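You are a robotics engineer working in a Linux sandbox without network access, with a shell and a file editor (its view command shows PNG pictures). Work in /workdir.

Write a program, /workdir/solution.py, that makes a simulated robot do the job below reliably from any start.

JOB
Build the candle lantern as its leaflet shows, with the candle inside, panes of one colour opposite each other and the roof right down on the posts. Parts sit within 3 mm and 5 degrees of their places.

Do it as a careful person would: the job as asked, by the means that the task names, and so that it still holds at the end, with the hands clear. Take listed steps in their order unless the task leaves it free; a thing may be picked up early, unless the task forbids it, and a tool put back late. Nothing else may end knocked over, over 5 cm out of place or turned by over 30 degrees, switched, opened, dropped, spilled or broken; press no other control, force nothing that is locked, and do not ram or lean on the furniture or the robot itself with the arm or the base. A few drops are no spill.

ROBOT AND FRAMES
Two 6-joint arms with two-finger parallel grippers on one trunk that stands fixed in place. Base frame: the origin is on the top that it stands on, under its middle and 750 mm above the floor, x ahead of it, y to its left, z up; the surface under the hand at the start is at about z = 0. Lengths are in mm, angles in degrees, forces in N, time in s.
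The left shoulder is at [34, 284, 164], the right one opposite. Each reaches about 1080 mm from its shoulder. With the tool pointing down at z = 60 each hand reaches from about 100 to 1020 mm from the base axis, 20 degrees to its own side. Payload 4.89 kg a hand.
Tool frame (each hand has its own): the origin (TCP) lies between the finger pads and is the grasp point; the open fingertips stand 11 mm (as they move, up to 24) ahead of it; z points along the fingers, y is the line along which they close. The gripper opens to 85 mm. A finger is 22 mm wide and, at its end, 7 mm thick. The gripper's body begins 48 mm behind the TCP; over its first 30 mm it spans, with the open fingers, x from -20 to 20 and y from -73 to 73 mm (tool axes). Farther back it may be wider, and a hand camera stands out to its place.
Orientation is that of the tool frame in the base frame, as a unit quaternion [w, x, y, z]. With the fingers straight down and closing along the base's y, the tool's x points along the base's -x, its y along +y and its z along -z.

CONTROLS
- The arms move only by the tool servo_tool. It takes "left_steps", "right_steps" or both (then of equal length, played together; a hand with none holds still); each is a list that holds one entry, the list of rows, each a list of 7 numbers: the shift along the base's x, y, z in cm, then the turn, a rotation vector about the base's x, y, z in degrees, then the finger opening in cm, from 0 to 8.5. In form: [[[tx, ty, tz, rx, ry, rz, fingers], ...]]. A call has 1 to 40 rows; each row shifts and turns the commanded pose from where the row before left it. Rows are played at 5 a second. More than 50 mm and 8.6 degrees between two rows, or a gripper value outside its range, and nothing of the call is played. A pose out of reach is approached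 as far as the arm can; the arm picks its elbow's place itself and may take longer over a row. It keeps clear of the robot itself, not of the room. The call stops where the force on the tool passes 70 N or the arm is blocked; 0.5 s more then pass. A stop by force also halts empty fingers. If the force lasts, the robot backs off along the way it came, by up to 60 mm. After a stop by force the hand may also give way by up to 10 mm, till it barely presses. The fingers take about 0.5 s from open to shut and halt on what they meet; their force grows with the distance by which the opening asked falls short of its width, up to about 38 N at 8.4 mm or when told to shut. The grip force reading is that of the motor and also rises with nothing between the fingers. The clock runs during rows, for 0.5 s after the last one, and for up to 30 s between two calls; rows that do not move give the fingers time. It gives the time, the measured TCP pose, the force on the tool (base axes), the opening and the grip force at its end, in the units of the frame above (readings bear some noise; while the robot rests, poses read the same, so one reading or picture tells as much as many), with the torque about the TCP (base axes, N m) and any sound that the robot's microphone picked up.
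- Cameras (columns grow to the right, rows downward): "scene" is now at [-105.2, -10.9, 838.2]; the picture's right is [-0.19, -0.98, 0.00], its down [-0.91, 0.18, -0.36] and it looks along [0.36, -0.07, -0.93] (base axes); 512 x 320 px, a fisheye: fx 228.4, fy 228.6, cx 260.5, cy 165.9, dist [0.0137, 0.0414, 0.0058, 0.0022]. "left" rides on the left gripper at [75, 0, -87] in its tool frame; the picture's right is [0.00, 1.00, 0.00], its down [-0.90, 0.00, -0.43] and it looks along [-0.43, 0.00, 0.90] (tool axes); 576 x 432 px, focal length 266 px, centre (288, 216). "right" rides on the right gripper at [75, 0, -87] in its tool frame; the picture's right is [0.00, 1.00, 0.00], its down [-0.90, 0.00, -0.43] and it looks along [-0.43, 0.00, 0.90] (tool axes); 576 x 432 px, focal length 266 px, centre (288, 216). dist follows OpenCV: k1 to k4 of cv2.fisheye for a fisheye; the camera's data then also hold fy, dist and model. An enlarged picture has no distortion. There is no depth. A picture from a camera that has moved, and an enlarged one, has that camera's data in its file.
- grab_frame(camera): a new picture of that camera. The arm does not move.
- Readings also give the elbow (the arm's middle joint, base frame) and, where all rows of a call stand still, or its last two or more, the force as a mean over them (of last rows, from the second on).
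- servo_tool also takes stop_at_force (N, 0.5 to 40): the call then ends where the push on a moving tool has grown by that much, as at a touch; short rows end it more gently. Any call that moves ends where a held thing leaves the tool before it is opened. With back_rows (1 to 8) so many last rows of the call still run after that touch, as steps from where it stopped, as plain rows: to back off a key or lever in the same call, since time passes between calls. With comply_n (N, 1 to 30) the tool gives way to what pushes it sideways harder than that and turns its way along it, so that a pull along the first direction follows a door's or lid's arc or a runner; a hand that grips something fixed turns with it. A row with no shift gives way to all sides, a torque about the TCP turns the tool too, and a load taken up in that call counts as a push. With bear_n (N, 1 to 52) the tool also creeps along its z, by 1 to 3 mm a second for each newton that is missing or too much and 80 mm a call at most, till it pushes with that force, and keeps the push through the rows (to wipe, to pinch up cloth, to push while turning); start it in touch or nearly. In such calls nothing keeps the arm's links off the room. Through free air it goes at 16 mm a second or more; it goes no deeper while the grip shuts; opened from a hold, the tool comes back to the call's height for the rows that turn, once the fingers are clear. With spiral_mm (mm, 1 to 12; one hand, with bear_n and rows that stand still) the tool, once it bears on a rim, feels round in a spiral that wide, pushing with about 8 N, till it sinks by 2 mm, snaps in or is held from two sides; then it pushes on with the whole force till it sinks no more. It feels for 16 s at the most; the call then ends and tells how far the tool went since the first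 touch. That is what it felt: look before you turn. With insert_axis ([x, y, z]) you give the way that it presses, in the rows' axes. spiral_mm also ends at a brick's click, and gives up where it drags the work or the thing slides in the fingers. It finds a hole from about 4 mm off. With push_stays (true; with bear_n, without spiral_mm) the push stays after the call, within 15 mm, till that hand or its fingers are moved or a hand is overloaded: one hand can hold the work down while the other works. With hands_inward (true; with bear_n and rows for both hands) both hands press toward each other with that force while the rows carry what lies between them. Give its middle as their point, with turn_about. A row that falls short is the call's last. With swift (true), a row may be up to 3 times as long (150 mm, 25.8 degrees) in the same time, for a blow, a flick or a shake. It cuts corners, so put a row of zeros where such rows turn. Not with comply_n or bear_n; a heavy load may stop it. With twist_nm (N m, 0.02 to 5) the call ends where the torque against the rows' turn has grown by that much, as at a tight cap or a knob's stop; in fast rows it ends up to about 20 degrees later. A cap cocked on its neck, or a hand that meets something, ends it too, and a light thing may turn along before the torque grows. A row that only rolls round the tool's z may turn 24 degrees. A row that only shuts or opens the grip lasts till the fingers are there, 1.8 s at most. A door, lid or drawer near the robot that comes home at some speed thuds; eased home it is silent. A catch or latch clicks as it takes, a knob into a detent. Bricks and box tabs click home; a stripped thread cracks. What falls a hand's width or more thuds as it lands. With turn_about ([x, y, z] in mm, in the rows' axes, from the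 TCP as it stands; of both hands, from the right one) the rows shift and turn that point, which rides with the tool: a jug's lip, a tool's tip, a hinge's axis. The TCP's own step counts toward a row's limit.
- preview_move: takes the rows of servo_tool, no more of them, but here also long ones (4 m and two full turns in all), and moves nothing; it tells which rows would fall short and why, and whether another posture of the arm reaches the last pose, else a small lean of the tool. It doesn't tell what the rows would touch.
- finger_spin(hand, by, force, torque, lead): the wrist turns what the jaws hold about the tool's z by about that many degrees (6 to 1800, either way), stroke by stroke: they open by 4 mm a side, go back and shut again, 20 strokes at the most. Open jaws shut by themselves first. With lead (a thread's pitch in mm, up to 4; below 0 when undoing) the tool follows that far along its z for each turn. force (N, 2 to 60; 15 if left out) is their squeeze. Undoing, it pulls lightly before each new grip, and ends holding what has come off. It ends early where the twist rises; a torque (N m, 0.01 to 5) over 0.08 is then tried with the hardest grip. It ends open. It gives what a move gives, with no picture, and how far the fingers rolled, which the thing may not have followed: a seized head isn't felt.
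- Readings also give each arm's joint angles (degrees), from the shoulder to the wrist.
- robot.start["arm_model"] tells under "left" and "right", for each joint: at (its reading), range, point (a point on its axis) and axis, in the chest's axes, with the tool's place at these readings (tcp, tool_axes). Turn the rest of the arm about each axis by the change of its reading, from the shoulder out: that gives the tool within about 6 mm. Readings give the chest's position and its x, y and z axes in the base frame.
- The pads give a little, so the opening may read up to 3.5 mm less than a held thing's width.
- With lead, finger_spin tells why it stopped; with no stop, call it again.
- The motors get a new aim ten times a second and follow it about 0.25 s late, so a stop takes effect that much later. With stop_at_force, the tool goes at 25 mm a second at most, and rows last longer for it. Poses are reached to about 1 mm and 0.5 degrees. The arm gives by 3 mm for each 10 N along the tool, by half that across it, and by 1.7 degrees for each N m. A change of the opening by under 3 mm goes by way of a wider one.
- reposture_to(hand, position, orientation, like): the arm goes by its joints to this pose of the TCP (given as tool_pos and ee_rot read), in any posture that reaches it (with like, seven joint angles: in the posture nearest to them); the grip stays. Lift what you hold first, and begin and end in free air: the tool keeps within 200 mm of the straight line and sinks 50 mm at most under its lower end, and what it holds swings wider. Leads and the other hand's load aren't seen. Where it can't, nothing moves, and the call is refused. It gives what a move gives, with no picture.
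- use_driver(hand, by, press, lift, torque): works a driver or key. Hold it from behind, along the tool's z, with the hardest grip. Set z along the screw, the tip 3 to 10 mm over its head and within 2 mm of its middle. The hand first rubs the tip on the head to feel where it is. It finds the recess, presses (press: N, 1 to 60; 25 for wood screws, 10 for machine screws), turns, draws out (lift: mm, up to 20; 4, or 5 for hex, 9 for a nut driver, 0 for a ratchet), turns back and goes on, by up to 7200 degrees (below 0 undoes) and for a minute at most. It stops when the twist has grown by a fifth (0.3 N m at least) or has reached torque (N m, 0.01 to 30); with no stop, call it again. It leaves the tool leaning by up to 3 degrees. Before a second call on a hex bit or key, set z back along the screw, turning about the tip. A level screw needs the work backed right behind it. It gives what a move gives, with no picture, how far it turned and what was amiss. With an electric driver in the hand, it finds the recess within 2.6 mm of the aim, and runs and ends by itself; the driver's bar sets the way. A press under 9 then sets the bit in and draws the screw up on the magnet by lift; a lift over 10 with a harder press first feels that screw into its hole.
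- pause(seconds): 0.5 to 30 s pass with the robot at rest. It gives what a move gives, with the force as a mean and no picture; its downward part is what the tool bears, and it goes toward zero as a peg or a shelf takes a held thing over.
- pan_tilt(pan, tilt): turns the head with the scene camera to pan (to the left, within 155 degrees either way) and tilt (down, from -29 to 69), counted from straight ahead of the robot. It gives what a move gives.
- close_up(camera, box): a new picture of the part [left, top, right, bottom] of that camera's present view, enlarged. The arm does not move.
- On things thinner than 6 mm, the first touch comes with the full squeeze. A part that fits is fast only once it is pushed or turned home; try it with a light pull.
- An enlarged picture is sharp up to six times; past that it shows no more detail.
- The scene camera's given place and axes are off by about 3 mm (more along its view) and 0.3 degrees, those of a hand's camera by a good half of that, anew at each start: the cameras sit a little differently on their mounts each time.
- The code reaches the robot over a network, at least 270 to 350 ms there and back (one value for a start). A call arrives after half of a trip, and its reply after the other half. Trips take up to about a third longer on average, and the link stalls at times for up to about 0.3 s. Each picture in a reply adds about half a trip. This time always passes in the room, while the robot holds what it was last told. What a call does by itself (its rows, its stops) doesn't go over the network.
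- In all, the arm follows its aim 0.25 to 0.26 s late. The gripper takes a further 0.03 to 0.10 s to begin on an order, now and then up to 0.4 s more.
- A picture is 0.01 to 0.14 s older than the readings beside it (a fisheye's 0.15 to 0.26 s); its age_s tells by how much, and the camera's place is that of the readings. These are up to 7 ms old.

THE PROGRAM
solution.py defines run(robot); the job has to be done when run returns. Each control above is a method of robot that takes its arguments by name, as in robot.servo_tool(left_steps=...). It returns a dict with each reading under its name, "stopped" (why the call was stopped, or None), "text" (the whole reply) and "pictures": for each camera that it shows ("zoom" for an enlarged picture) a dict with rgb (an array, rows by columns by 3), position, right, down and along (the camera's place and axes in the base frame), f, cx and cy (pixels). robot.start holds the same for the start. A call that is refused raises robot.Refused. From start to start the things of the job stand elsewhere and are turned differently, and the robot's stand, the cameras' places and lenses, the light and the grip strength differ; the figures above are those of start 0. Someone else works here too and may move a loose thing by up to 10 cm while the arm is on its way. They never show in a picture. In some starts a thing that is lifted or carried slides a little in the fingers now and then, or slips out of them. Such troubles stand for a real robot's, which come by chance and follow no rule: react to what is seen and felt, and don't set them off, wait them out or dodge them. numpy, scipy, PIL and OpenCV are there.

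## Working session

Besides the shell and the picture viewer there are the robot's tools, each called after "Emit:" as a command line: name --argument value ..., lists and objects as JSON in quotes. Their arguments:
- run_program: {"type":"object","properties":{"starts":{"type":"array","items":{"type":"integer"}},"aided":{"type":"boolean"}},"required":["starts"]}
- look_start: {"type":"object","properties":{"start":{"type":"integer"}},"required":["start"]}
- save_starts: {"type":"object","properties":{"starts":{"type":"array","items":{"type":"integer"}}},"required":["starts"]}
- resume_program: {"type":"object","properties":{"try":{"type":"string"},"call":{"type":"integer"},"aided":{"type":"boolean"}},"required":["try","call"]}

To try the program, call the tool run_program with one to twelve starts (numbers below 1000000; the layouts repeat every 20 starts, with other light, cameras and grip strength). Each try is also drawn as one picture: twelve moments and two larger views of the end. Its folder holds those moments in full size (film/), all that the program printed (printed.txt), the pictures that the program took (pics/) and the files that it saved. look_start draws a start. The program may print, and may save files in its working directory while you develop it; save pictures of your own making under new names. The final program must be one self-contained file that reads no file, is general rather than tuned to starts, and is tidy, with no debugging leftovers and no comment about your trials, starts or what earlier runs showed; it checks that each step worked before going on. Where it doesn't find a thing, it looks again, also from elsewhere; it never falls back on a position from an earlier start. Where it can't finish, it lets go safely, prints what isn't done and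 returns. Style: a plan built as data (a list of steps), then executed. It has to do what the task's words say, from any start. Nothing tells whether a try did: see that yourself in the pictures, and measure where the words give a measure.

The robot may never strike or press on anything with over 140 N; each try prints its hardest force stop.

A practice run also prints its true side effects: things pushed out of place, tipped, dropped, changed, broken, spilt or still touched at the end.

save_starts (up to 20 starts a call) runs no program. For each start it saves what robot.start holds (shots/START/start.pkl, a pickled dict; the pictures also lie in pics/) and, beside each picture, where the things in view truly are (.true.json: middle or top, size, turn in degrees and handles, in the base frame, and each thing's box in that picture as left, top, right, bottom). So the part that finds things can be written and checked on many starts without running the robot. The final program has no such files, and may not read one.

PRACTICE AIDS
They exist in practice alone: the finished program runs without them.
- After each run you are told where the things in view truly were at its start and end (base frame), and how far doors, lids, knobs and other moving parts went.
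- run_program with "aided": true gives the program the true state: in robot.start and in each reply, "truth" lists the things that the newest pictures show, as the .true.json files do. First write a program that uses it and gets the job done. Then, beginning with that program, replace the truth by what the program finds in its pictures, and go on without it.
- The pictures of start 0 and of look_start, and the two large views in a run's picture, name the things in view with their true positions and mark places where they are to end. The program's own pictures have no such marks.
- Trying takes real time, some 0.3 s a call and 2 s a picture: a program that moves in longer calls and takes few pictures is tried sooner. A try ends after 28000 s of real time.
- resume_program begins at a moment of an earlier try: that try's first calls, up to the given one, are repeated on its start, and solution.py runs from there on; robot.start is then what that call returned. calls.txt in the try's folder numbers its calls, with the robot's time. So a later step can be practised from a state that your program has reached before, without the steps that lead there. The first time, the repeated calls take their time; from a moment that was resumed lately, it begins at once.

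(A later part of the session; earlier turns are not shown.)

Emit:
run_program --starts '[2]' --aided true

```text
start 2: the program ran to its end; ended at 94 s after 56 calls; force stops 0; side effects: none; picture: runs/010_start2/film.png
truly, at the start (base frame, mm): lantern base middle [387.0, -57.0, 14.0], turned 111.0 degrees; lantern post middle [402.0, 104.0, 69.0], turned -80.0 degrees; lantern post middle [392.0, 163.0, 69.0], turned -80.0 degrees; lantern post middle [333.0, 153.0, 69.0], turned -80.0 degrees; lantern post middle [343.0, 94.0, 69.0], turned -80.0 degrees; lantern pane middle [310.0, -305.0, 56.0], turned -116.0 degrees; lantern pane middle [354.0, -326.0, 56.0], turned -116.0 degrees; lantern pane middle [440.0, -367.0, 56.0], turned -116.0 degrees; lantern pane middle [397.0, -346.0, 56.0], turned -116.0 degrees; lantern candle middle [200.0, -170.0, 28.0], turned 65.0 degrees; lantern roof middle [174.0, 33.0, 32.0], turned 38.0 degrees; lantern leaflet middle [610.0, -52.0, 133.0], turned -88.0 degrees; post block middle [367.0, 129.0, 14.0], turned -80.0 degrees; wick rod middle [419.0, 316.0, 71.0], turned 90.0 degrees; pane block middle [375.0, -336.0, 13.0], turned -116.0 degrees; rod block middle [390.0, 345.0, 20.0], turned -90.0 degrees
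truly, at the end (base frame, mm): lantern base middle [387.0, -57.0, 14.0], turned 111.0 degrees; lantern post middle [402.0, 104.0, 69.0], turned -80.0 degrees; lantern post middle [392.0, 163.0, 69.0], turned -80.0 degrees; lantern post middle [333.0, 153.0, 69.0], turned -80.0 degrees; lantern post middle [343.0, 94.0, 69.0], turned -80.0 degrees; lantern pane middle [310.0, -305.0, 56.0], turned -116.0 degrees; lantern pane middle [354.0, -326.0, 56.0], turned -116.0 degrees; lantern pane middle [440.0, -367.0, 56.0], turned -116.0 degrees; lantern pane middle [397.0, -346.0, 56.0], turned -116.0 degrees; lantern candle middle [200.0, -170.0, 28.0], turned 65.0 degrees; lantern roof middle [174.0, 33.0, 32.0], turned 38.0 degrees; post block middle [367.0, 129.0, 14.0], turned -80.0 degrees; lantern leaflet middle [610.0, -52.0, 133.0], turned -88.0 degrees; pane block middle [375.0, -336.0, 13.0], turned -116.0 degrees; wick rod middle [419.0, 316.0, 71.0], turned 90.0 degrees
0.05, -0.08, 0.07], 'right_mean force': [0.1, -0.08, 0.04]}
 creep       [ 0.2 -1.2  1. ] [-0.11 -0.05 -0.14] 37.8
 wiggle      [ 0.5 -0.9  0.8] [ 0.05 -0.11 -0.14] 39.5
fast         [ 1.4 -1.8  0.8] [ 0.36  0.2  -0.15] 42.3
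   EXTRA {'left_mean force': [-0.1, 0.25, 0.07], 'right_mean force': [-0.04, 0.02, 0.28]}
 hold        [ 1.2 -1.7  0.7] [0.   0.   0.08] 43.8
 down10      [ 0.4 -1.8 -0.6] [0.   0.   0.08] 45.0
 down3       [ 0.7 -2.   0. ] [0.   0.   0.08] 46.5
 down3       [ 0.7 -2.1 -0.6] [0.   0.   0.08] 48.0
 down3       [ 0.3 -1.2  0. ] [0.   0.   0.08] 49.4
 down2 saf   [ 0.2 -0.9 -0.1] [0.   0.   0.08] 50.7
 down2 saf   [ 0.3 -1.2  0.4] [0.   0.   0.08] 52.0
 down2 saf   [ 0.3 -1.2 -0.4] [0.   0.   0.08] 53.2
   EXTRA {'left_mean force': [0.03, -0.06, -0.09], 'right_mean force': [-0.16, 0.04, -0.02]}
 creep       [ 0.3 -1.2 -0.3] [0.   0.   0.08] 55.3
 wiggle      [ 0.3 -1.2 -0.5] [0.   0.   0.08] 56.9
fast         [-0.1 -1.9 -0.8] [ 0.4   0.24 -0.25] 60.6
   EXTRA {'left_mean force': [0.14, 0.0, 0.06], 'right_mean force': [-0.05, -0.03, 0.14]}
 hold        [-0.1 -1.9 -0.6] [ 0.16  0.   -0.09] 62.1
 down10      [-0.3 -2.2 -0.7] [ 0.08  0.08 -0.09] 63.3
 down3       [ 0.1 -2.3 -0.2] [ 0.16  0.   -0.09] 64.8
 down3       [-0.  -1.7 -0.2] [ 0.16  0.   -0.09] 66.3
 down3       [-0.1 -1.6 -0.7] [ 0.16  0.   -0.09] 67.7
 down2 saf   [-0.2 -1.5 -0.9] [ 0.16  0.   -0.09] 69.0
 down2 saf   [-0.1 -1.8 -0.3] [ 0.16  0.   -0.09] 70.3
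 down2 saf   [-0.1 -1.7  0.5] [ 0.16  0.   -0.09] 71.5
   EXTRA {'left_mean force': [-0.11, 0.07, -0.03], 'right_mean force': [0.18, -0.19, 0.12]}
 creep       [-0.2 -1.7  0.6] [ 0.16  0.   -0.09] 73.6
 wiggle      [-0.5 -1.  -0.2] [ 0.16  0.   -0.09] 75.3
fast         [-0.6 -1.6 -0.4] [0.45 0.08 0.  ] 79.5
   EXTRA {'left_mean force': [-0.24, 0.03, -0.04], 'right_mean force': [0.15, -0.16, -0.06]}
 hold        [-0.6 -1.6 -0.4] [ 0.15 -0.21 -0.11] 81.0
 down10      [-0.6 -1.7 -0.3] [ 0.25 -0.07 -0.11] 82.2
 down3       [-0.9 -1.6  0.3] [ 0.15 -0.21 -0.11] 83.7
 down3       [-0.7 -1.6  0.1] [ 0.15 -0.21 -0.11] 85.2
 down3       [-0.8 -0.8  0.3] [ 0.15 -0.21 -0.11] 86.6
 down2 saf   [-1.  -0.6  0.2] [ 0.15 -0.21 -0.11] 87.9
 down2 saf   [-0.5 -1.6 -0.1] [ 0.15 -0.21 -0.11] 89.1
 down2 saf   [-0.6 -1.5 -0.7] [ 0.15 -0.21 -0.11] 90.4
   EXTRA {'left_mean force': [-0.12, 0.2, 0.13], 'right_mean force': [0.09, -0.06, 0.14]}
 creep       [-0.6 -1.5 -0.5] [ 0.15 -0.21 -0.11] 92.5
 wiggle      [-0.6 -1.4  0.4] [ 0.15 -0.21 -0.11] 94.1
```

```bash
cd /workdir && ls -la . src runs && cat src/a_geom.py && cat aided.py
```

```text
.:
total 100
drwxr-xr-x  7 agent agent  4096 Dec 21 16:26 .
drwxr-xr-x 22 root  root   4096 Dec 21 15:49 ..
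-rw-r--r--  1 agent agent 10666 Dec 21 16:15 aided.py
-rw-r--r--  1 agent agent  1446 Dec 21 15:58 an.py
-rw-r--r--  1 agent agent  1884 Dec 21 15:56 explore_lib.py
-rw-r--r--  1 agent agent 18093 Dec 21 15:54 layouts.txt
-rw-r--r--  1 agent agent   317 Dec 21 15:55 mont.py
drwxr-xr-x  2 agent agent  4096 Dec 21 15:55 pics
drwxr-xr-x 11 agent agent  4096 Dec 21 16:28 runs
drwxr-xr-x 22 agent agent  4096 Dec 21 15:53 shots
-rw-r--r--  1 agent agent 13349 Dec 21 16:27 solution.py
drwxr-xr-x  2 agent agent  4096 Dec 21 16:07 src
drwxr-xr-x  3 agent agent  4096 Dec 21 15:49 start0
-rw-r--r--  1 agent agent  1064 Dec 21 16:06 t1.py
-rw-r--r--  1 agent agent  3127 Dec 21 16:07 t2.py
-rw-r--r--  1 agent agent  1757 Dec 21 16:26 t3.py

runs:
total 44
drwxr-xr-x 11 agent agent 4096 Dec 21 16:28 .
drwxr-xr-x  7 agent agent 4096 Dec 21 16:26 ..
drwxr-xr-x  3 agent agent 4096 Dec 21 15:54 002_start1
drwxr-xr-x  4 agent agent 4096 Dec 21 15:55 003_start0
drwxr-xr-x  4 agent agent 4096 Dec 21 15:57 004_start0
drwxr-xr-x  4 agent agent 4096 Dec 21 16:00 005_start0
drwxr-xr-x  4 agent agent 4096 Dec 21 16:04 006_start0
drwxr-xr-x  4 agent agent 4096 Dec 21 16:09 007_start0
drwxr-xr-x  4 agent agent 4096 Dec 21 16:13 008_start0
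drwxr-xr-x  4 agent agent 4096 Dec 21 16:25 009_start0
drwxr-xr-x  4 agent agent 4096 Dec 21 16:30 010_start2

src:
total 12
drwxr-xr-x 2 agent agent 4096 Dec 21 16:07 .
drwxr-xr-x 7 agent agent 4096 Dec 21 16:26 ..
-rw-r--r-- 1 agent agent 1888 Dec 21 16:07 a_geom.py
import itertools
from dataclasses import dataclass, field

import cv2
import numpy as np
from scipy.optimize import least_squares
from scipy.spatial import ConvexHull
from scipy.spatial.transform import Rotation

# ---------------------------------------------------------------- frames (mm, degrees)

X, Y, Z = np.eye(3)


def turn(vector):
    """Rotation matrix of a rotation vector."""
    return Rotation.from_rotvec(np.array(vector, float), degrees=True).as_matrix()


def turn_vector(matrix):
    return Rotation.from_matrix(matrix).as_rotvec(degrees=True)


def wrap(angle, period=360.0):
    return (angle + period / 2) % period - period / 2


def unit(vector):
    return vector / np.maximum(np.linalg.norm(vector, axis=-1, keepdims=True), 1e-9)


class Pose:
    """A place p and axes R (as columns)."""

    def __init__(self, p=(0, 0, 0), R=np.eye(3)):
        self.p, self.R = np.array(p, float), np.array(R, float)

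    def __call__(self, points):
        return np.asarray(points, float) @ self.R.T + self.p

    def __mul__(self, other):
        return Pose(self(other.p), self.R @ other.R)

    def inverse(self):
        return Pose(-self.R.T @ self.p, self.R.T)

    def shifted(self, by):
        return Pose(self.p + by, self.R)

    def at_height(self, z):
        return Pose([self.p[0], self.p[1], z], self.R)

    def nudged(self, step):
        """The pose after a shift and a turn (six numbers) in its own axes."""
        return self * Pose(step[:3], turn(step[3:]))

    @property
    def yaw(self):
        return np.degrees(np.arctan2(self.R[1, 0] - self.R[0, 1], self.R[0, 0] + self.R[1, 1]))

    @property
    def tilt(self):
        return np.degrees(np.arccos(np.clip(self.R[2, 2], -1, 1)))


def upright(x, y, z=0.0, yaw=0.0):
    return Pose([x, y, z], turn(Z * yaw))


def angle_between(a, b):
    return np.linalg.norm(turn_vector(a.R @ b.R.T))


import pickle, re
DOWN = np.diag([-1.0, 1.0, -1.0])
def hand_pose(p, yaw, lean=0.0, roll=0.0):
    return Pose(p, Rotation.from_euler("ZXY", [yaw, -roll, lean], degrees=True).as_matrix() @ DOWN)
def hand_angles(pose):
    yaw, roll, lean = Rotation.from_matrix(pose.R @ DOWN).as_euler("ZXY", degrees=True)
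    return np.array([yaw, lean, -roll])
NOM=Pose([75,0,-88],np.array([[0,1,0],[-0.9028,0,-0.4301],[-0.4301,0,0.9028]]).T)
LOG=[]
class Hand:
    def __init__(s, robot, name):
        s.robot, s.name, s.side = robot, name, 1 if name == "left" else -1
        s.foot = np.array(robot.start["arm_model"][name]["point"][0][:2])
        s.read(robot.start); s.aim = s.pose; s.opening = 85.0
    def read(s, r):
        q = r[s.name + "_ee_rot"]
        s.pose = Pose(r[s.name + "_tool_pos"], Rotation.from_quat([*q[1:], q[0]]).as_matrix())
        s.force = np.array(r[s.name + "_force"]); s.width = r[s.name + "_grip_width"]; s.r=r
    def wrist(s,pose): return pose([0,0,-242])[:2]-s.foot
    def heading(s,pose):
        w=s.wrist(pose)
        return np.degrees(np.arctan2(w[1],w[0])+s.side*np.arcsin(min(1,127/np.linalg.norm(w))))
    def angles(s,pose):
        a=hand_angles(pose); h=s.heading(pose); a[0]=h+wrap(a[0]-h); return a
    def between(s,a,b,step,deg):
        A,B=s.angles(a),s.angles(b)
        n=int(np.ceil(max(np.linalg.norm(b.p-a.p)/step,np.linalg.norm(B-A)/deg,1e-6)))
        out=[]
        rmin=min(np.linalg.norm(a.p[:2]-s.foot),np.linalg.norm(b.p[:2]-s.foot),280)
        for t in np.arange(1,n+1)/n:
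            p=a.p+t*(b.p-a.p); d=p[:2]-s.foot
            p[:2]=s.foot+d*max(1,rmin/np.linalg.norm(d))
            out.append(hand_pose(p,*(A+t*(B-A))))
        return out
    def rows(s,way,step,deg,start=None):
        at=start or s.aim; rows=[]
        for goal in way:
            for q in s.between(at,goal,step,deg):
                rows.append([float(v) for v in (*(q.p-at.p)/10,*turn_vector(q.R@at.R.T),s.opening/10)]); at=q
        return rows
    def go(s,*way,step=40,deg=8,hold=0,**kw):
        rows=s.rows(way,step,deg)+[[0.]*6+[s.opening/10]]*hold
        for k in range(0,len(rows),40):
            r=s.robot.servo_tool(**{s.name+"_steps":[rows[k:k+40]]},**kw); s.read(r)
            if r['stopped']:
                print('   STOP',s.name,r['stopped'][:120],s.pose.p,s.force); s.aim=s.pose; return False
        s.aim=way[-1] if way else s.aim
        extra=[k for k in r if k not in s.robot.start and 'joints allow' not in k]
        if extra: print('   EXTRA',{k:r[k] for k in extra})
        if np.linalg.norm(s.pose.p-s.aim.p)>6: print('   SHORT',s.name,s.pose.p,s.aim.p)
        return True
    def grip(s,w):
        s.opening=w; s.go(hold=2)
    def shot(s,tag,P=None,mag=1):
        if mag==1: r=s.robot.grab_frame(camera=s.name); pic=r['pictures'][s.name]
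        else:
            q=(s.pose*NOM).inverse()(P); u,v=q[:2]/q[2]*265.7+[288,216]; w,h=288/mag,216/mag
            u=np.clip(u,w,576-w); v=np.clip(v,h,432-h)
            r=s.robot.close_up(camera=s.name,box=[int(u-w),int(v-h),int(u+w),int(v+h)]); pic=r['pictures']['zoom']
        log(tag,s,pic,r.get('truth'))
        return r.get('truth',[])
def log(tag,h,pic,truth):
    d={k:v for k,v in pic.items() if k!='rgb'}; d['png']=cv2.imencode('.png',pic['rgb'])[1]
    LOG.append(dict(tag=tag,hand=h and h.name,tool=h and (h.pose.p,h.pose.R),width=h and h.width,pic=d,truth=truth))
def parks(h):
    out=[]
    for head,r,z in ((-5,470,420),(35,330,620)):
        R=turn(Z*head*-h.side)
        out.append(hand_pose(np.array([*h.foot,0])+R@[r,-127*h.side,z],head*-h.side))
    return out
def run(robot):
    try: run2(robot)
    finally: pickle.dump(LOG,open('log.pkl','wb'))
def run2(robot):
    L,R=Hand(robot,'left'),Hand(robot,'right'); other={L:R,R:L}
    known={}
    def learn(tr):
        names={t['name'] for t in tr}
        for t in tr:
            lst=known.setdefault(t['name'],[])
            if t['name'] in('lantern post','lantern pane'):
                if all(np.linalg.norm(np.array(t['centre'])-u['centre'])>15 for u in lst) and len(lst)<4: lst.append(t)
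            else: known[t['name']]=[t]
    for h in (L,R): h.go(h.aim.at_height(420)); h.go(parks(h)[0])
    robot.pan_tilt(pan=0,tilt=69)
    for box in ([150,60,290,200],[240,60,380,200],[170,80,370,280]):
        r=robot.close_up(camera='scene',box=box); log('scene',None,r['pictures']['zoom'],r['truth']); learn(r['truth'])
    for h,y in ((L,60),(R,-230)):
        h.go(hand_pose([330,y,480],0,10))
        learn(h.shot('survey'))
        for dy in (-170,170): learn(h.shot('survey',[270,y+dy,0],2))
        h.go(parks(h)[0])
    def tp(t): return upright(*t['centre'][:2],t['foot_top_z'][0],t['yaw'])
    def feasible(h,park,way):
        o=other[h]
        a=o.rows([park],400,80); b=h.rows(way,400,80)
        za=[[0.]*6+[o.opening/10]]; zb=[[0.]*6+[h.opening/10]]
        t=robot.preview_move(**{o.name+'_steps':[a+za*len(b)],h.name+'_steps':[zb*len(a)+b]})['text']
        return 'every row' in t
    def plan(src,grips,dsts,w):
        c=[]
        for h in (L,R):
          for k,park in enumerate(parks(other[h])):
            for g,gc in grips:
                for d in dsts:
                    cost=gc+k*40
                    for q,wt in ((src*g,1),(d*g,0.7)):
                        rho=np.linalg.norm(h.wrist(q)); tw=abs(h.angles(q)[0]-h.heading(q))
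                        cost+=max(0,250-rho)*1.5+max(0,rho-550)*0.1+max(0,tw-90)*0.15*wt+(1000 if tw>165 else 0)+abs(h.angles(q)[0])*0.03
                    c.append((cost,len(c),h,park,g,d))
        c.sort()
        for n,(cost,_,h,park,g,d) in enumerate(c[:80]):
            a,b=src*g,d*g
            old=h.opening; h.opening=w
            ok=feasible(h,park,[h.aim.at_height(max(h.aim.p[2],300)),a.at_height(280),a.shifted(-Z*6),a.at_height(260),b.at_height(260),b.shifted(-Z*6)])
            h.opening=old
            if ok:
                print('  plan',h.name,n,np.round(h.angles(a)),np.round(h.angles(b)),round(cost)); return h,park,g,d
        print('  NO PLAN'); return None
    def grips(z,yaws,leans=(0,10,20,30,-10,-20,-30),up=0):
        return [(hand_pose([0,0,z+up*abs(l)],y,l),abs(l)*(1 if l>0 else 1.5)) for y in yaws for l in leans]
    def near(tr,name,p):
        c=[t for t in tr if t['name']==name]
        return min(c,key=lambda t:np.linalg.norm(np.array(t['centre'])-p)) if c else None
    base=tp(known['lantern base'][0])
    posts=known['lantern post']; panes=sorted(known['lantern pane'],key=lambda t:t['centre'][0])
    print(len(posts),len(panes))
    steps=[('candle',known['lantern candle'][0],upright(0,0,23),grips(38,range(0,360,45)),45,60,5,27)]
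    steps+=[('post',posts[k],upright(0,0,0,90*k)*upright(40,40,9),grips(100,(0,90,180,270)),90,36,19,59) for k in range(4)]
    steps+=[('pane',panes[j],upright(0,0,0,a)*upright(0,40,28),grips(84,(0,180)),180,20,100,48) for j,a in((0,0),(3,180),(1,90),(2,270))]
    steps+=[('roof',known['lantern roof'][0],upright(0,0,120),grips(65,(0,90,180,270),up=0.2),90,50,8,32)]
    for kind,t,seat,gs,sym,w,depth,mid in steps:
        name='lantern '+kind
        for attempt in range(3):
            src=tp(t)
            print(kind,t['centre'],t['yaw'],'t',max(L.r['t'],R.r['t']))
            pl=plan(src,gs,[base*seat*upright(0,0,0,a) for a in range(0,360,sym)],w)
            if not pl: break
            h,park,g,d=pl; rel=base.inverse()*d
            o=other[h]
            if np.linalg.norm(o.aim.p-park.p)>5: o.go(o.aim.at_height(max(300,o.aim.p[2])),park)
            h.opening=85
            h.go(h.aim.at_height(max(h.aim.p[2],300)),(src*g).at_height(280),(src*g).shifted(Z*(110 if kind in('candle','roof') else 75)))
            h.shot('hover '+kind)
            tr=h.shot('hover '+kind,src([0,0,mid*1.3]),2)
            t2=near(tr,name,t['centre'])
            if t2 is None: print('  not seen'); continue
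            if np.linalg.norm(np.array(t2['centre'])-t['centre'])>8:
                print('  MOVED',t['centre'],t2['centre'],t['yaw'],t2['yaw']); t=t2; continue
            src=tp(t2); break
        if not pl: continue
        h.opening=w
        h.go((src*g).shifted(Z*45),hold=1); h.go(src*g,step=5,stop_at_force=8)
        h.grip(0); print('  grip',h.width,h.force,np.round(h.pose.p-(src*g).p,1))
        c0=h.pose.inverse()(t2['centre'])
        def inhand(tag):
            tr=h.shot(tag+' '+kind,h.pose(g.inverse()([0,0,mid*0.7])),1.6 if kind!='roof' else 1.1)
            u=near(tr,name,h.pose(c0))
            if u is None: print('  ',tag,'not seen',h.width); return tr,None
            dd=h.pose.inverse()(u['centre'])-c0
            print('  ',tag,'slide',np.round(dd,1),'tilt',u['tilt'],'w',h.width,'F',h.force, '<<<<<<' if np.linalg.norm(dd)>1.8 or u['tilt']>1 else '', u['centre'] if np.linalg.norm(dd)>20 else '')
            return tr,u
        inhand('held0')
        h.go(h.aim.shifted(Z*25),step=10); 
        top=132+20+g.p[2]
        h.go(h.aim.at_height(top),step=30); inhand('lifted')
        h.go((d*g).at_height(top),step=35); tr,u=inhand('carried')
        tb=near(tr,'lantern base',base.p)
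        if tb is not None:
            if np.linalg.norm(tp(tb).p-base.p)>3: print('  BASE MOVED',base.p,tp(tb).p)
            base=tp(tb); d=base*rel
        if h.width<1.5 or u is None:
            print('  LOST'); h.opening=85; h.go(h.aim.at_height(330)); tr=h.shot('lost'); print([(t['name'],t['centre'],t['tilt'],t['yaw']) for t in tr if t['name']==name]); continue
        h.go((d*g).shifted(Z*(depth+15)),step=20,hold=1); tr,u=inhand('above')
        h.shot('target '+kind,base([0,0,28 if depth<50 and kind!='roof' else 128]),1.3)
        if u is None: continue
        err=d([0,0,mid])[:2]-np.array(u['centre'][:2]); err*=np.linalg.norm(err)>1.2
        goal=(d*g).shifted([*err,-(u['centre'][2]-(d.p[2]+mid+depth+15+h.pose.p[2]-h.aim.p[2]))])
        h.go(goal.shifted(Z*(depth+3)),step=6,hold=1); print('   pre',np.round(h.pose.p-h.aim.p,1))
        ok=h.go(goal.shifted(Z*max(depth-6,1.5)),step=1.2,stop_at_force=5)
        if ok and depth>8: ok=h.go(goal.shifted(Z*3),step=5,stop_at_force=8)
        if ok: h.go(goal.shifted(-Z*2),step=1.5,hold=2)
        print('   seat',np.round(h.pose.p-goal.p,1),h.force)
        inhand('seated')
        h.grip(w); h.go(h.aim.shifted(Z*50),step=15); h.opening=85; h.go(h.aim.at_height(max(230,h.aim.p[2]+30)))
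        tr=h.shot('after '+kind,base([0,0,80]),1.5)
        u=near(tr,name,d([0,0,mid])); tb=near(tr,'lantern base',base.p)
        if tb is not None: base=tp(tb)
        if u: print('   placed',np.round(base.inverse()(u['centre']),1),u['tilt'],u['foot_top_z'])
    for h in (L,R): h.go(h.aim.at_height(max(330,h.aim.p[2])),parks(h)[0])
```

```bash
cd /workdir && cat t3.py && cat t2.py && cat an.py && cat mont.py && cat layouts.txt | head -150
```

```text
exec(open('src/a_geom.py').read()); exec(open('aided.py').read())
import an, json
def ik(pose,side):
    foot=np.array([60,420*side,164.]); w=pose([0,0,-242])-foot
    head=np.arctan2(w[1],w[0])+side*np.arcsin(134/np.hypot(w[0],w[1]))
    f=np.array([np.cos(head),np.sin(head),0]); n=-side*np.cross(Z,f)
    a=unit(np.cross(pose.R[:,2],n))*-side
    if a@f<0: a=-a
    w1=w-100*a-134*n; d=np.linalg.norm(w1); e=np.arctan2(w1[2],w1@f)+np.arccos((425**2+d*d-392**2)/(2*425*d))
    el=foot+425*(np.cos(e)*f+np.sin(e)*Z)
    return el+7*n, el+27*n,np.degrees(head)
print(ik(hand_pose([566.5,-417.9,296.8],0),-1))
for p in ([202.7,-144.7,286.6],[202,-143.8,267]): print(ik(hand_pose(p,-6),-1))
for p in ([196,-306.7,286.6],[195.3,-307.2,277.7],[195,-307.7,267.9]): print(ik(hand_pose(p,98*0.9,27),-1), ik(hand_pose(p,98,30),-1))
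c=an.load('shots/0/pics/000_right'); print(an.back(c,[[178,230],[135,10]],0))
import pickle
# rectified scene views at z=0
ims=[]
for i in range(20):
    s=pickle.load(open(f'shots/{i}/start.pkl','rb')); c=s['pictures']['scene']
    xs,ys=np.meshgrid(np.arange(900,-300,-4.),np.arange(1000,-1100,-4.),indexing='ij')
    P=np.stack([xs,ys,0*xs],-1)-c['position']; q=P@np.array([c['right'],c['down'],c['along']]).T
    r=np.hypot(q[...,0],q[...,1]); th=np.arctan2(r,q[...,2]); k=c['dist']; td=th*(1+k[0]*th**2+k[1]*th**4+k[2]*th**6+k[3]*th**8)
    im=cv2.remap(c['rgb'],(c['cx']+c['f']*td*q[...,0]/r-.5).astype('f'),(c['cy']+c['fy']*td*q[...,1]/r-.5).astype('f'),1)
    for y in range(-1000,-499,100): im[:12,(1000-y)//4]=(0,255,0); im[150:156,(1000-y)//4]=(0,255,0)
    cv2.putText(im,str(i),(5,20),0,.7,(255,255,0)); ims.append(im)
M=np.vstack([np.hstack(ims[k:k+4]) for k in range(0,20,4)])
an.Image.fromarray(M).save('pics/a.png')
exec(open('src/a_geom.py').read())
import pickle
cal=pickle.load(open('runs/005_start0/cal.pkl','rb'))
# socket inner edges
pts=[];tan=[]
for sx in(-40,40):
  for sy in(-40,40):
    for k in range(4):
      R=turn(Z*90*k)
      for a in np.linspace(-5,5,9):
        pts.append(np.array([sx,sy,27.2])+R@[6.65,a,0]); tan.append(R@Y)
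for k in range(4):
    R=turn(Z*90*k)
    for a in np.linspace(-54,54,30):
        pts.append(R@[57.8,a,27.8]); tan.append(R@Y)
pts=np.array(pts);tan=np.array(tan)
def proj(cam,c,P):
    q=cam.inverse()(P); return q[:,:2]/q[:,2:]*c['f']+[c['cx'],c['cy']]
def camof(c):
    return Pose(c['position'],Rotation.from_matrix(np.array([c['right'],c['down'],c['along']]).T).as_matrix())
obs=[]
for h,p,R,c,j in cal:
    img=cv2.GaussianBlur(np.log(c['rgb'].astype(np.float32)+10),(0,0),0.8)
    cam=camof(c); pose=upright(313,-35,0,-22)
    for L in (14,6,3,2):
        uv=proj(cam,c,pose(pts)); t=unit(proj(cam,c,pose(pts+tan))-uv); n=t[:,::-1]*[1,-1]
        d=np.arange(-L-1,L+1.1,0.25)
        g=uv[:,None]+d[None,:,None]*n[:,None]-0.5
        pr=sum(cv2.remap(img,(g[...,0]+k*t[:,None,0]).astype(np.float32),(g[...,1]+k*t[:,None,1]).astype(np.float32),cv2.INTER_CUBIC) for k in(-1,0,1))/3
        s=np.linalg.norm(pr[:,4:]-pr[:,:-4],axis=-1); dd=d[2:-2]
        k=s.argmax(1); m=uv+dd[k,None]*n; w=np.minimum(s.max(1)/0.1,1)
        f=lambda x:((proj(cam,c,pose.nudged([x[0],x[1],0,0,0,x[2]])(pts))-m)*n).sum(1)*w
        x=least_squares(f,np.zeros(3),loss='cauchy',f_scale=L/6).x
        pose=pose.nudged([x[0],x[1],0,0,0,x[2]])
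    print(h,np.round(pose.p[:2],2),round(pose.yaw,2),np.round(np.median(abs(f(np.zeros(3)))),2))
    obs.append((h,Pose(p,R),cam,c,m,n,w))
NOM=Pose([75,0,-88],np.array([[0,1,0],[-0.9028,0,-0.4301],[-0.4301,0,0.9028]]).T)
for hand in('left','right'):
  for mode in('cam','tool'):
    O=[o for o in obs if o[0]==hand]
    def res(x,sep=False):
        r=[]
        for h,T,cam,c,m,n,w in O:
            C=(cam*NOM.inverse() if mode=='cam' else T).nudged([*x[3:6],0,0,0])*NOM.nudged([0,0,0,*x[6:9]])
            r.append(((proj(C,c,upright(313+x[0],-35+x[1],x[9],-22+x[2])(pts))-m)*n).sum(1)*w)
        return r if sep else np.concatenate(r+[x[9:10]*0.01])
    s=least_squares(res,np.zeros(10),loss='cauchy',f_scale=0.5)
    print(hand,mode,np.round(s.x,2),round(s.cost,1),[round(float(np.median(abs(r))),2) for r in res(s.x,True)])
print()
for hand in('left','right'):
  for usef in (0,1):
    O=[o for o in obs if o[0]==hand]
    def res(x,sep=False):
        r=[]
        for h,T,cam,c,m,n,w in O:
            C=T*NOM.nudged(x[3:9]); c2=dict(c); c2['f']=c['f']*(1+x[9]/100*usef)
            P=pts.copy(); inner=np.arange(len(pts))<144
            nrm=np.cross(tan,Z)
            P=P+nrm*np.where(inner,x[10],x[11])[:,None]
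            r.append(((proj(C,c2,upright(313+x[0],-35+x[1],0,-22+x[2])(P))-m)*n).sum(1)*w)
        return r if sep else np.concatenate(r+[x[3:6]/2,x[6:9]/0.25,x[9:10]*0.01])
    s=least_squares(res,np.zeros(12),loss='cauchy',f_scale=0.5)
    print(hand,np.round(s.x,2),round(s.cost,1),[round(float(np.median(abs(r))),2) for r in res(s.x,True)])
import numpy as np, json, cv2, pickle, glob
from PIL import Image
from scipy.spatial.transform import Rotation as Rot
def load(path):
    path=path.replace('.png','')
    c=json.load(open(path+'.json'))
    for k in ('position','right','down','along'): c[k]=np.array(c[k],float)
    c['rgb']=np.array(Image.open(path+'.png').convert('RGB'))
    return c
def proj(c,P):
    d=np.asarray(P,float)-c['position']; z=d@c['along']
    return np.stack([c['cx']+c['f']*(d@c['right'])/z,c['cy']+c['f']*(d@c['down'])/z],-1)
def back(c,uv,z):
    uv=np.asarray(uv,float)
    d=((uv[...,0:1]-c['cx'])/c['f'])*c['right']+((uv[...,1:2]-c['cy'])/c['f'])*c['down']+c['along']
    return c['position']+d*((z-c['position'][2])/d[...,2:3])
def rect(c,ctr,yaw,z,half,s,grid=10,gain=1.0):
    n=int(2*half*s); a=(np.arange(n)+.5)/s-half
    X,Y=np.meshgrid(a,-a); cs,sn=np.cos(np.radians(yaw)),np.sin(np.radians(yaw))
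    P=np.stack([ctr[0]+cs*X-sn*Y,ctr[1]+sn*X+cs*Y,np.full_like(X,z)],-1)
    uv=(proj(c,P)-0.5).astype(np.float32)
    im=cv2.remap(c['rgb'],uv[...,0],uv[...,1],cv2.INTER_CUBIC)
    im=np.clip(im*gain,0,255).astype(np.uint8)
    if grid:
        for g in np.arange(-(half//grid)*grid,half+1,grid):
            k=int((g+half)*s)
            if 0<=k<n:
                im[k,::4]=(0,255,0); im[::4,k]=(0,255,0)
                cv2.putText(im,str(int(g)),(k+2,12),0,0.4,(255,255,0)); cv2.putText(im,str(int(-g)),(2,k-2),0,0.4,(255,255,0))
    return im
import sys
from PIL import Image
out=sys.argv[1]; nc=int(sys.argv[2]); fs=sys.argv[3:]
ims=[Image.open(f).convert('RGB') for f in fs]
w=max(i.width for i in ims); h=max(i.height for i in ims)
nr=(len(ims)+nc-1)//nc
M=Image.new('RGB',(w*nc,h*nr))
for k,i in enumerate(ims): M.paste(i,((k%nc)*w,(k//nc)*h))
M.save(out)
--- 0 [525.8, 195.5, 343.5] [566.5, -417.9, 296.8] [-11.2, 68.8] [-105.2  -10.9  838.2] [0.1, -0.2, 163.7]
   lantern base [313, -35, 14] [116, 116, 28] 158.0 
   lantern post [357, 99, 69] [18, 18, 119] -91.0 
   lantern post [358, 159, 69] [18, 18, 119] -91.0 
   lantern post [298, 159, 69] [18, 18, 119] -91.0 
   lantern post [297, 99, 69] [18, 18, 119] -91.0 
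   lantern pane [225, -298, 56] [70, 3, 96] -82.0 
   lantern pane [320, -286, 56] [70, 3, 96] -82.0 
   lantern pane [272, -292, 56] [70, 3, 96] -82.0 
   lantern candle [188, -136, 28] [40, 40, 55] -6.0 
   lantern roof [154, 138, 32] [107, 107, 64] 171.0 
   wick rod [369, 366, 71] [15, 15, 126] 90.0 
   lantern leaflet [595, -35, 133] [420, 193, 265] -89.0 
   wick rod [313, 368, 71] [15, 15, 126] 90.0 
   wick rod [367, 422, 71] [15, 15, 126] 90.0 
   post block [328, 129, 14] [104, 104, 28] -91.0 
   rod block [340, 395, 20] [100, 100, 40] -90.0 
--- 1 [474.3, 16.1, 285.5] [518.7, -474.7, 277.0] [11.9, 68.8] [-105.3   11.5  838.2] [0.0, -0.1, 164.1]
   lantern base [224, -156, 14] [116, 116, 28] 69.0 
   lantern post [409, 89, 69] [18, 18, 119] -99.0 
   lantern post [418, 148, 69] [18, 18, 119] -99.0 
   lantern post [359, 157, 69] [18, 18, 119] -99.0 
   lantern post [349, 98, 69] [18, 18, 119] -99.0 
   lantern pane [325, -327, 56] [70, 3, 96] -67.0 
   lantern pane [280, -345, 56] [70, 3, 96] -67.0 
   lantern candle [22, -205, 28] [40, 40, 55] -174.0 
   lantern roof [244, 40, 32] [107, 107, 64] -174.0 
   lantern leaflet [509, -206, 133] [420, 193, 265] -81.0 
   post block [384, 123, 14] [104, 104, 28] -99.0 
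   pane block [258, -354, 13] [92, 192, 26] -67.0 
--- 2 [558.0, 57.1, 259.1] [522.8, -375.6, 319.6] [13.6, 68.5] [-105.4   13.2  838.4] [-0.1, -0.0, 164.1]
   lantern base [387, -57, 14] [116, 116, 28] 111.0 
   lantern post [402, 104, 69] [18, 18, 119] -80.0 
   lantern post [392, 163, 69] [18, 18, 119] -80.0 
   lantern post [333, 153, 69] [18, 18, 119] -80.0 
   lantern post [343, 94, 69] [18, 18, 119] -80.0 
   lantern pane [310, -305, 56] [70, 3, 96] -116.0 
   lantern pane [354, -326, 56] [70, 3, 96] -116.0 
   lantern pane [440, -367, 56] [70, 3, 96] -116.0 
   lantern pane [397, -346, 56] [70, 3, 96] -116.0 
   lantern candle [200, -170, 28] [40, 40, 55] 65.0 
   lantern roof [174, 33, 32] [107, 107, 64] 38.0 
   lantern leaflet [610, -52, 133] [420, 193, 265] -88.0 
   post block [367, 129, 14] [104, 104, 28] -80.0 
   wick rod [419, 316, 71] [15, 15, 126] 90.0 
   pane block [375, -336, 13] [92, 192, 26] -116.0 
   rod block [390, 345, 20] [100, 100, 40] -90.0 
--- 3 [485.0, 282.0, 303.4] [534.3, -171.8, 248.6] [-11.9, 58.3] [-92.9 -14.1 849.6] [0.1, 0.1, 164.2]
   lantern base [170, 19, 14] [116, 116, 28] 77.0 
   lantern post [348, 179, 69] [18, 18, 119] -85.0 
   lantern post [343, 239, 69] [18, 18, 119] -85.0 
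   lantern post [283, 234, 69] [18, 18, 119] -85.0 
   lantern post [288, 174, 69] [18, 18, 119] -85.0 
   lantern pane [171, -254, 56] [70, 3, 96] -69.0 
   lantern pane [216, -236, 56] [70, 3, 96] -69.0 
   lantern pane [305, -202, 56] [70, 3, 96] -69.0 
   lantern pane [261, -219, 56] [70, 3, 96] -69.0 
   lantern candle [51, -165, 28] [40, 40, 55] 172.0 
   lantern roof [174, 211, 32] [107, 107, 64] 80.0 
   lantern leaflet [463, -86, 133] [420, 193, 265] -91.0 
   wick rod [269, 416, 71] [15, 15, 126] 90.0 
   post block [315, 206, 14] [104, 104, 28] -85.0 
   wick rod [267, 472, 71] [15, 15, 126] 90.0 
   wick rod [213, 418, 71] [15, 15, 126] 90.0 
--- 4 [557.0, 67.4, 350.1] [595.9, -369.3, 283.6] [7.3, 58.4] [-92.1   8.6 849.5] [0.1, 0.1, 163.8]
   lantern base [367, -112, 14] [116, 116, 28] -26.0 
   lantern post [444, 103, 69] [18, 18, 119] -66.0 
   lantern post [420, 158, 69] [18, 18, 119] -66.0 
   lantern post [365, 133, 69] [18, 18, 119] -66.0 
   lantern post [390, 78, 69] [18, 18, 119] -66.0 
   lantern pane [331, -300, 56] [70, 3, 96] -96.0 
   lantern pane [379, -305, 56] [70, 3, 96] -96.0 
   lantern pane [475, -315, 56] [70, 3, 96] -96.0 
   lantern pane [427, -310, 56] [70, 3, 96] -96.0 
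   lantern candle [240, -192, 28] [40, 40, 55] -146.0 
   lantern roof [231, 112, 32] [107, 107, 64] -84.0 
   lantern leaflet [643, -101, 133] [420, 193, 265] -88.0 
   pane block [403, -307, 13] [92, 192, 26] -96.0 
   post block [405, 118, 14] [104, 104, 28] -66.0 
   wick rod [419, 316, 71] [15, 15, 126] 90.0 
   wick rod [417, 372, 71] [15, 15, 126] 90.0 
--- 5 [528.6, 188.2, 292.4] [513.0, -227.4, 331.0] [26.3, 62.7] [-103.1   28.1  844.5] [0.1, -0.0, 163.8]
   lantern base [402, -76, 14] [116, 116, 28] -9.0 
   lantern post [401, 164, 69] [18, 18, 119] -127.0 
   lantern post [437, 212, 69] [18, 18, 119] -127.0 
   lantern post [388, 248, 69] [18, 18, 119] -127.0 
   lantern post [353, 200, 69] [18, 18, 119] -127.0 
   lantern pane [273, -253, 56] [70, 3, 96] -78.0 
   lantern pane [320, -243, 56] [70, 3, 96] -78.0 
   lantern pane [414, -223, 56] [70, 3, 96] -78.0 
   lantern pane [367, -233, 56] [70, 3, 96] -78.0 
   lantern candle [166, -104, 28] [40, 40, 55] -80.0 
   lantern roof [102, 112, 32] [107, 107, 64] -1.0 
   lantern leaflet [587, -10, 133] [420, 193, 265] -91.0 
   post block [395, 206, 14] [104, 104, 28] -127.0 
   pane block [343, -238, 13] [92, 192, 26] -78.0 
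   rod block [340, 445, 20] [100, 100, 40] -90.0 
--- 6 [598.1, 242.4, 339.1] [514.8, -222.7, 294.7] [18.6, 68.1] [-106.1   18.1  838.9] [-0.1, -0.0, 164.1]
   lantern base [311, 25, 14] [116, 116, 28] -13.0 
   lantern post [410, 225, 69] [18, 18, 119] -59.0 
   lantern post [379, 277, 69] [18, 18, 119] -59.0 
   lantern post [328, 245, 69] [18, 18, 119] -59.0 
   lantern post [359, 194, 69] [18, 18, 119] -59.0 
   lantern pane [334, -231, 56] [70, 3, 96] -96.0 
   lantern pane [382, -236, 56] [70, 3, 96] -96.0 
   lantern pane [477, -246, 56] [70, 3, 96] -96.0 
   lantern pane [429, -241, 56] [70, 3, 96] -96.0 
   lantern candle [251, -95, 28] [40, 40, 55] 119.0 
   lantern roof [148, 70, 32] [107, 107, 64] 106.0 
   pane block [405, -238, 13] [92, 192, 26] -96.0 
   lantern leaflet [625, -25, 133] [420, 193, 265] -89.0 
   post block [369, 235, 14] [104, 104, 28] -59.0 
   rod block [390, 445, 20] [100, 100, 40] -90.0 
--- 7 [532.1, 177.4, 251.1] [503.7, -247.2, 319.0] [-5.1, 68.8] [-104.3   -5.   838.2] [-0.1, -0.1, 164.1]
   lantern base [284, -32, 14] [116, 116, 28] 49.0 
   lantern post [413, 101, 69] [18, 18, 119] -112.0 
   lantern post [436, 156, 69] [18, 18, 119] -112.0 
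   lantern post [380, 179, 69] [18, 18, 119] -112.0 
   lantern post [358, 123, 69] [18, 18, 119] -112.0 
   lantern pane [288, -209, 56] [70, 3, 96] -125.0 
   lantern pane [328, -237, 56] [70, 3, 96] -125.0 
   lantern pane [407, -292, 56] [70, 3, 96] -125.0 
   lantern pane [367, -264, 56] [70, 3, 96] -125.0 
   lantern candle [160, -69, 28] [40, 40, 55] -28.0 
   lantern roof [143, 151, 32] [107, 107, 64] -58.0 
   post block [397, 140, 14] [104, 104, 28] -112.0 
   lantern leaflet [585, -56, 133] [420, 193, 265] -92.0 
   pane block [348, -251, 13] [92, 192, 26] -125.0 
   wick rod [311, 472, 71] [15, 15, 126] 90.0 
   rod block [340, 445, 20] [100, 100, 40] -90.0 
--- 8 [579.5, 138.5, 331.4] [540.0, -297.8, 354.1] [-18.1, 68.8] [-106.9  -17.5  838.2] [0.1, 0.1, 164.0]
   lantern base [289, -70, 14] [116, 116, 28] 4.0 
   lantern post [415, 142, 69] [18, 18, 119] -97.0 
   lantern post [422, 201, 69] [18, 18, 119] -97.0 
   lantern post [363, 208, 69] [18, 18, 119] -97.0 
   lantern post [356, 149, 69] [18, 18, 119] -97.0 
   lantern pane [201, -330, 56] [70, 3, 96] -63.0 
   lantern pane [244, -309, 56] [70, 3, 96] -63.0 
   lantern pane [329, -265, 56] [70, 3, 96] -63.0 
   lantern pane [286, -287, 56] [70, 3, 96] -63.0 
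   lantern candle [143, -149, 28] [40, 40, 55] 76.0 
   lantern roof [182, 98, 32] [107, 107, 64] -7.0 
   lantern leaflet [542, -173, 133] [420, 193, 265] -76.0 
   post block [389, 175, 14] [104, 104, 28] -97.0 
   wick rod [313, 368, 71] [15, 15, 126] 90.0 
   pane block [265, -298, 13] [92, 192, 26] -63.0 
--- 9 [474.7, 299.1, 307.7] [571.8, -178.1, 312.5] [21.3, 54.7] [-92.5  26.4 853.9] [-0.1, 0.0, 164.1]
   lantern base [412, -20, 14] [116, 116, 28] 141.0 
   lantern post [433, 210, 69] [18, 18, 119] -84.0 
   lantern post [427, 270, 69] [18, 18, 119] -84.0 
```

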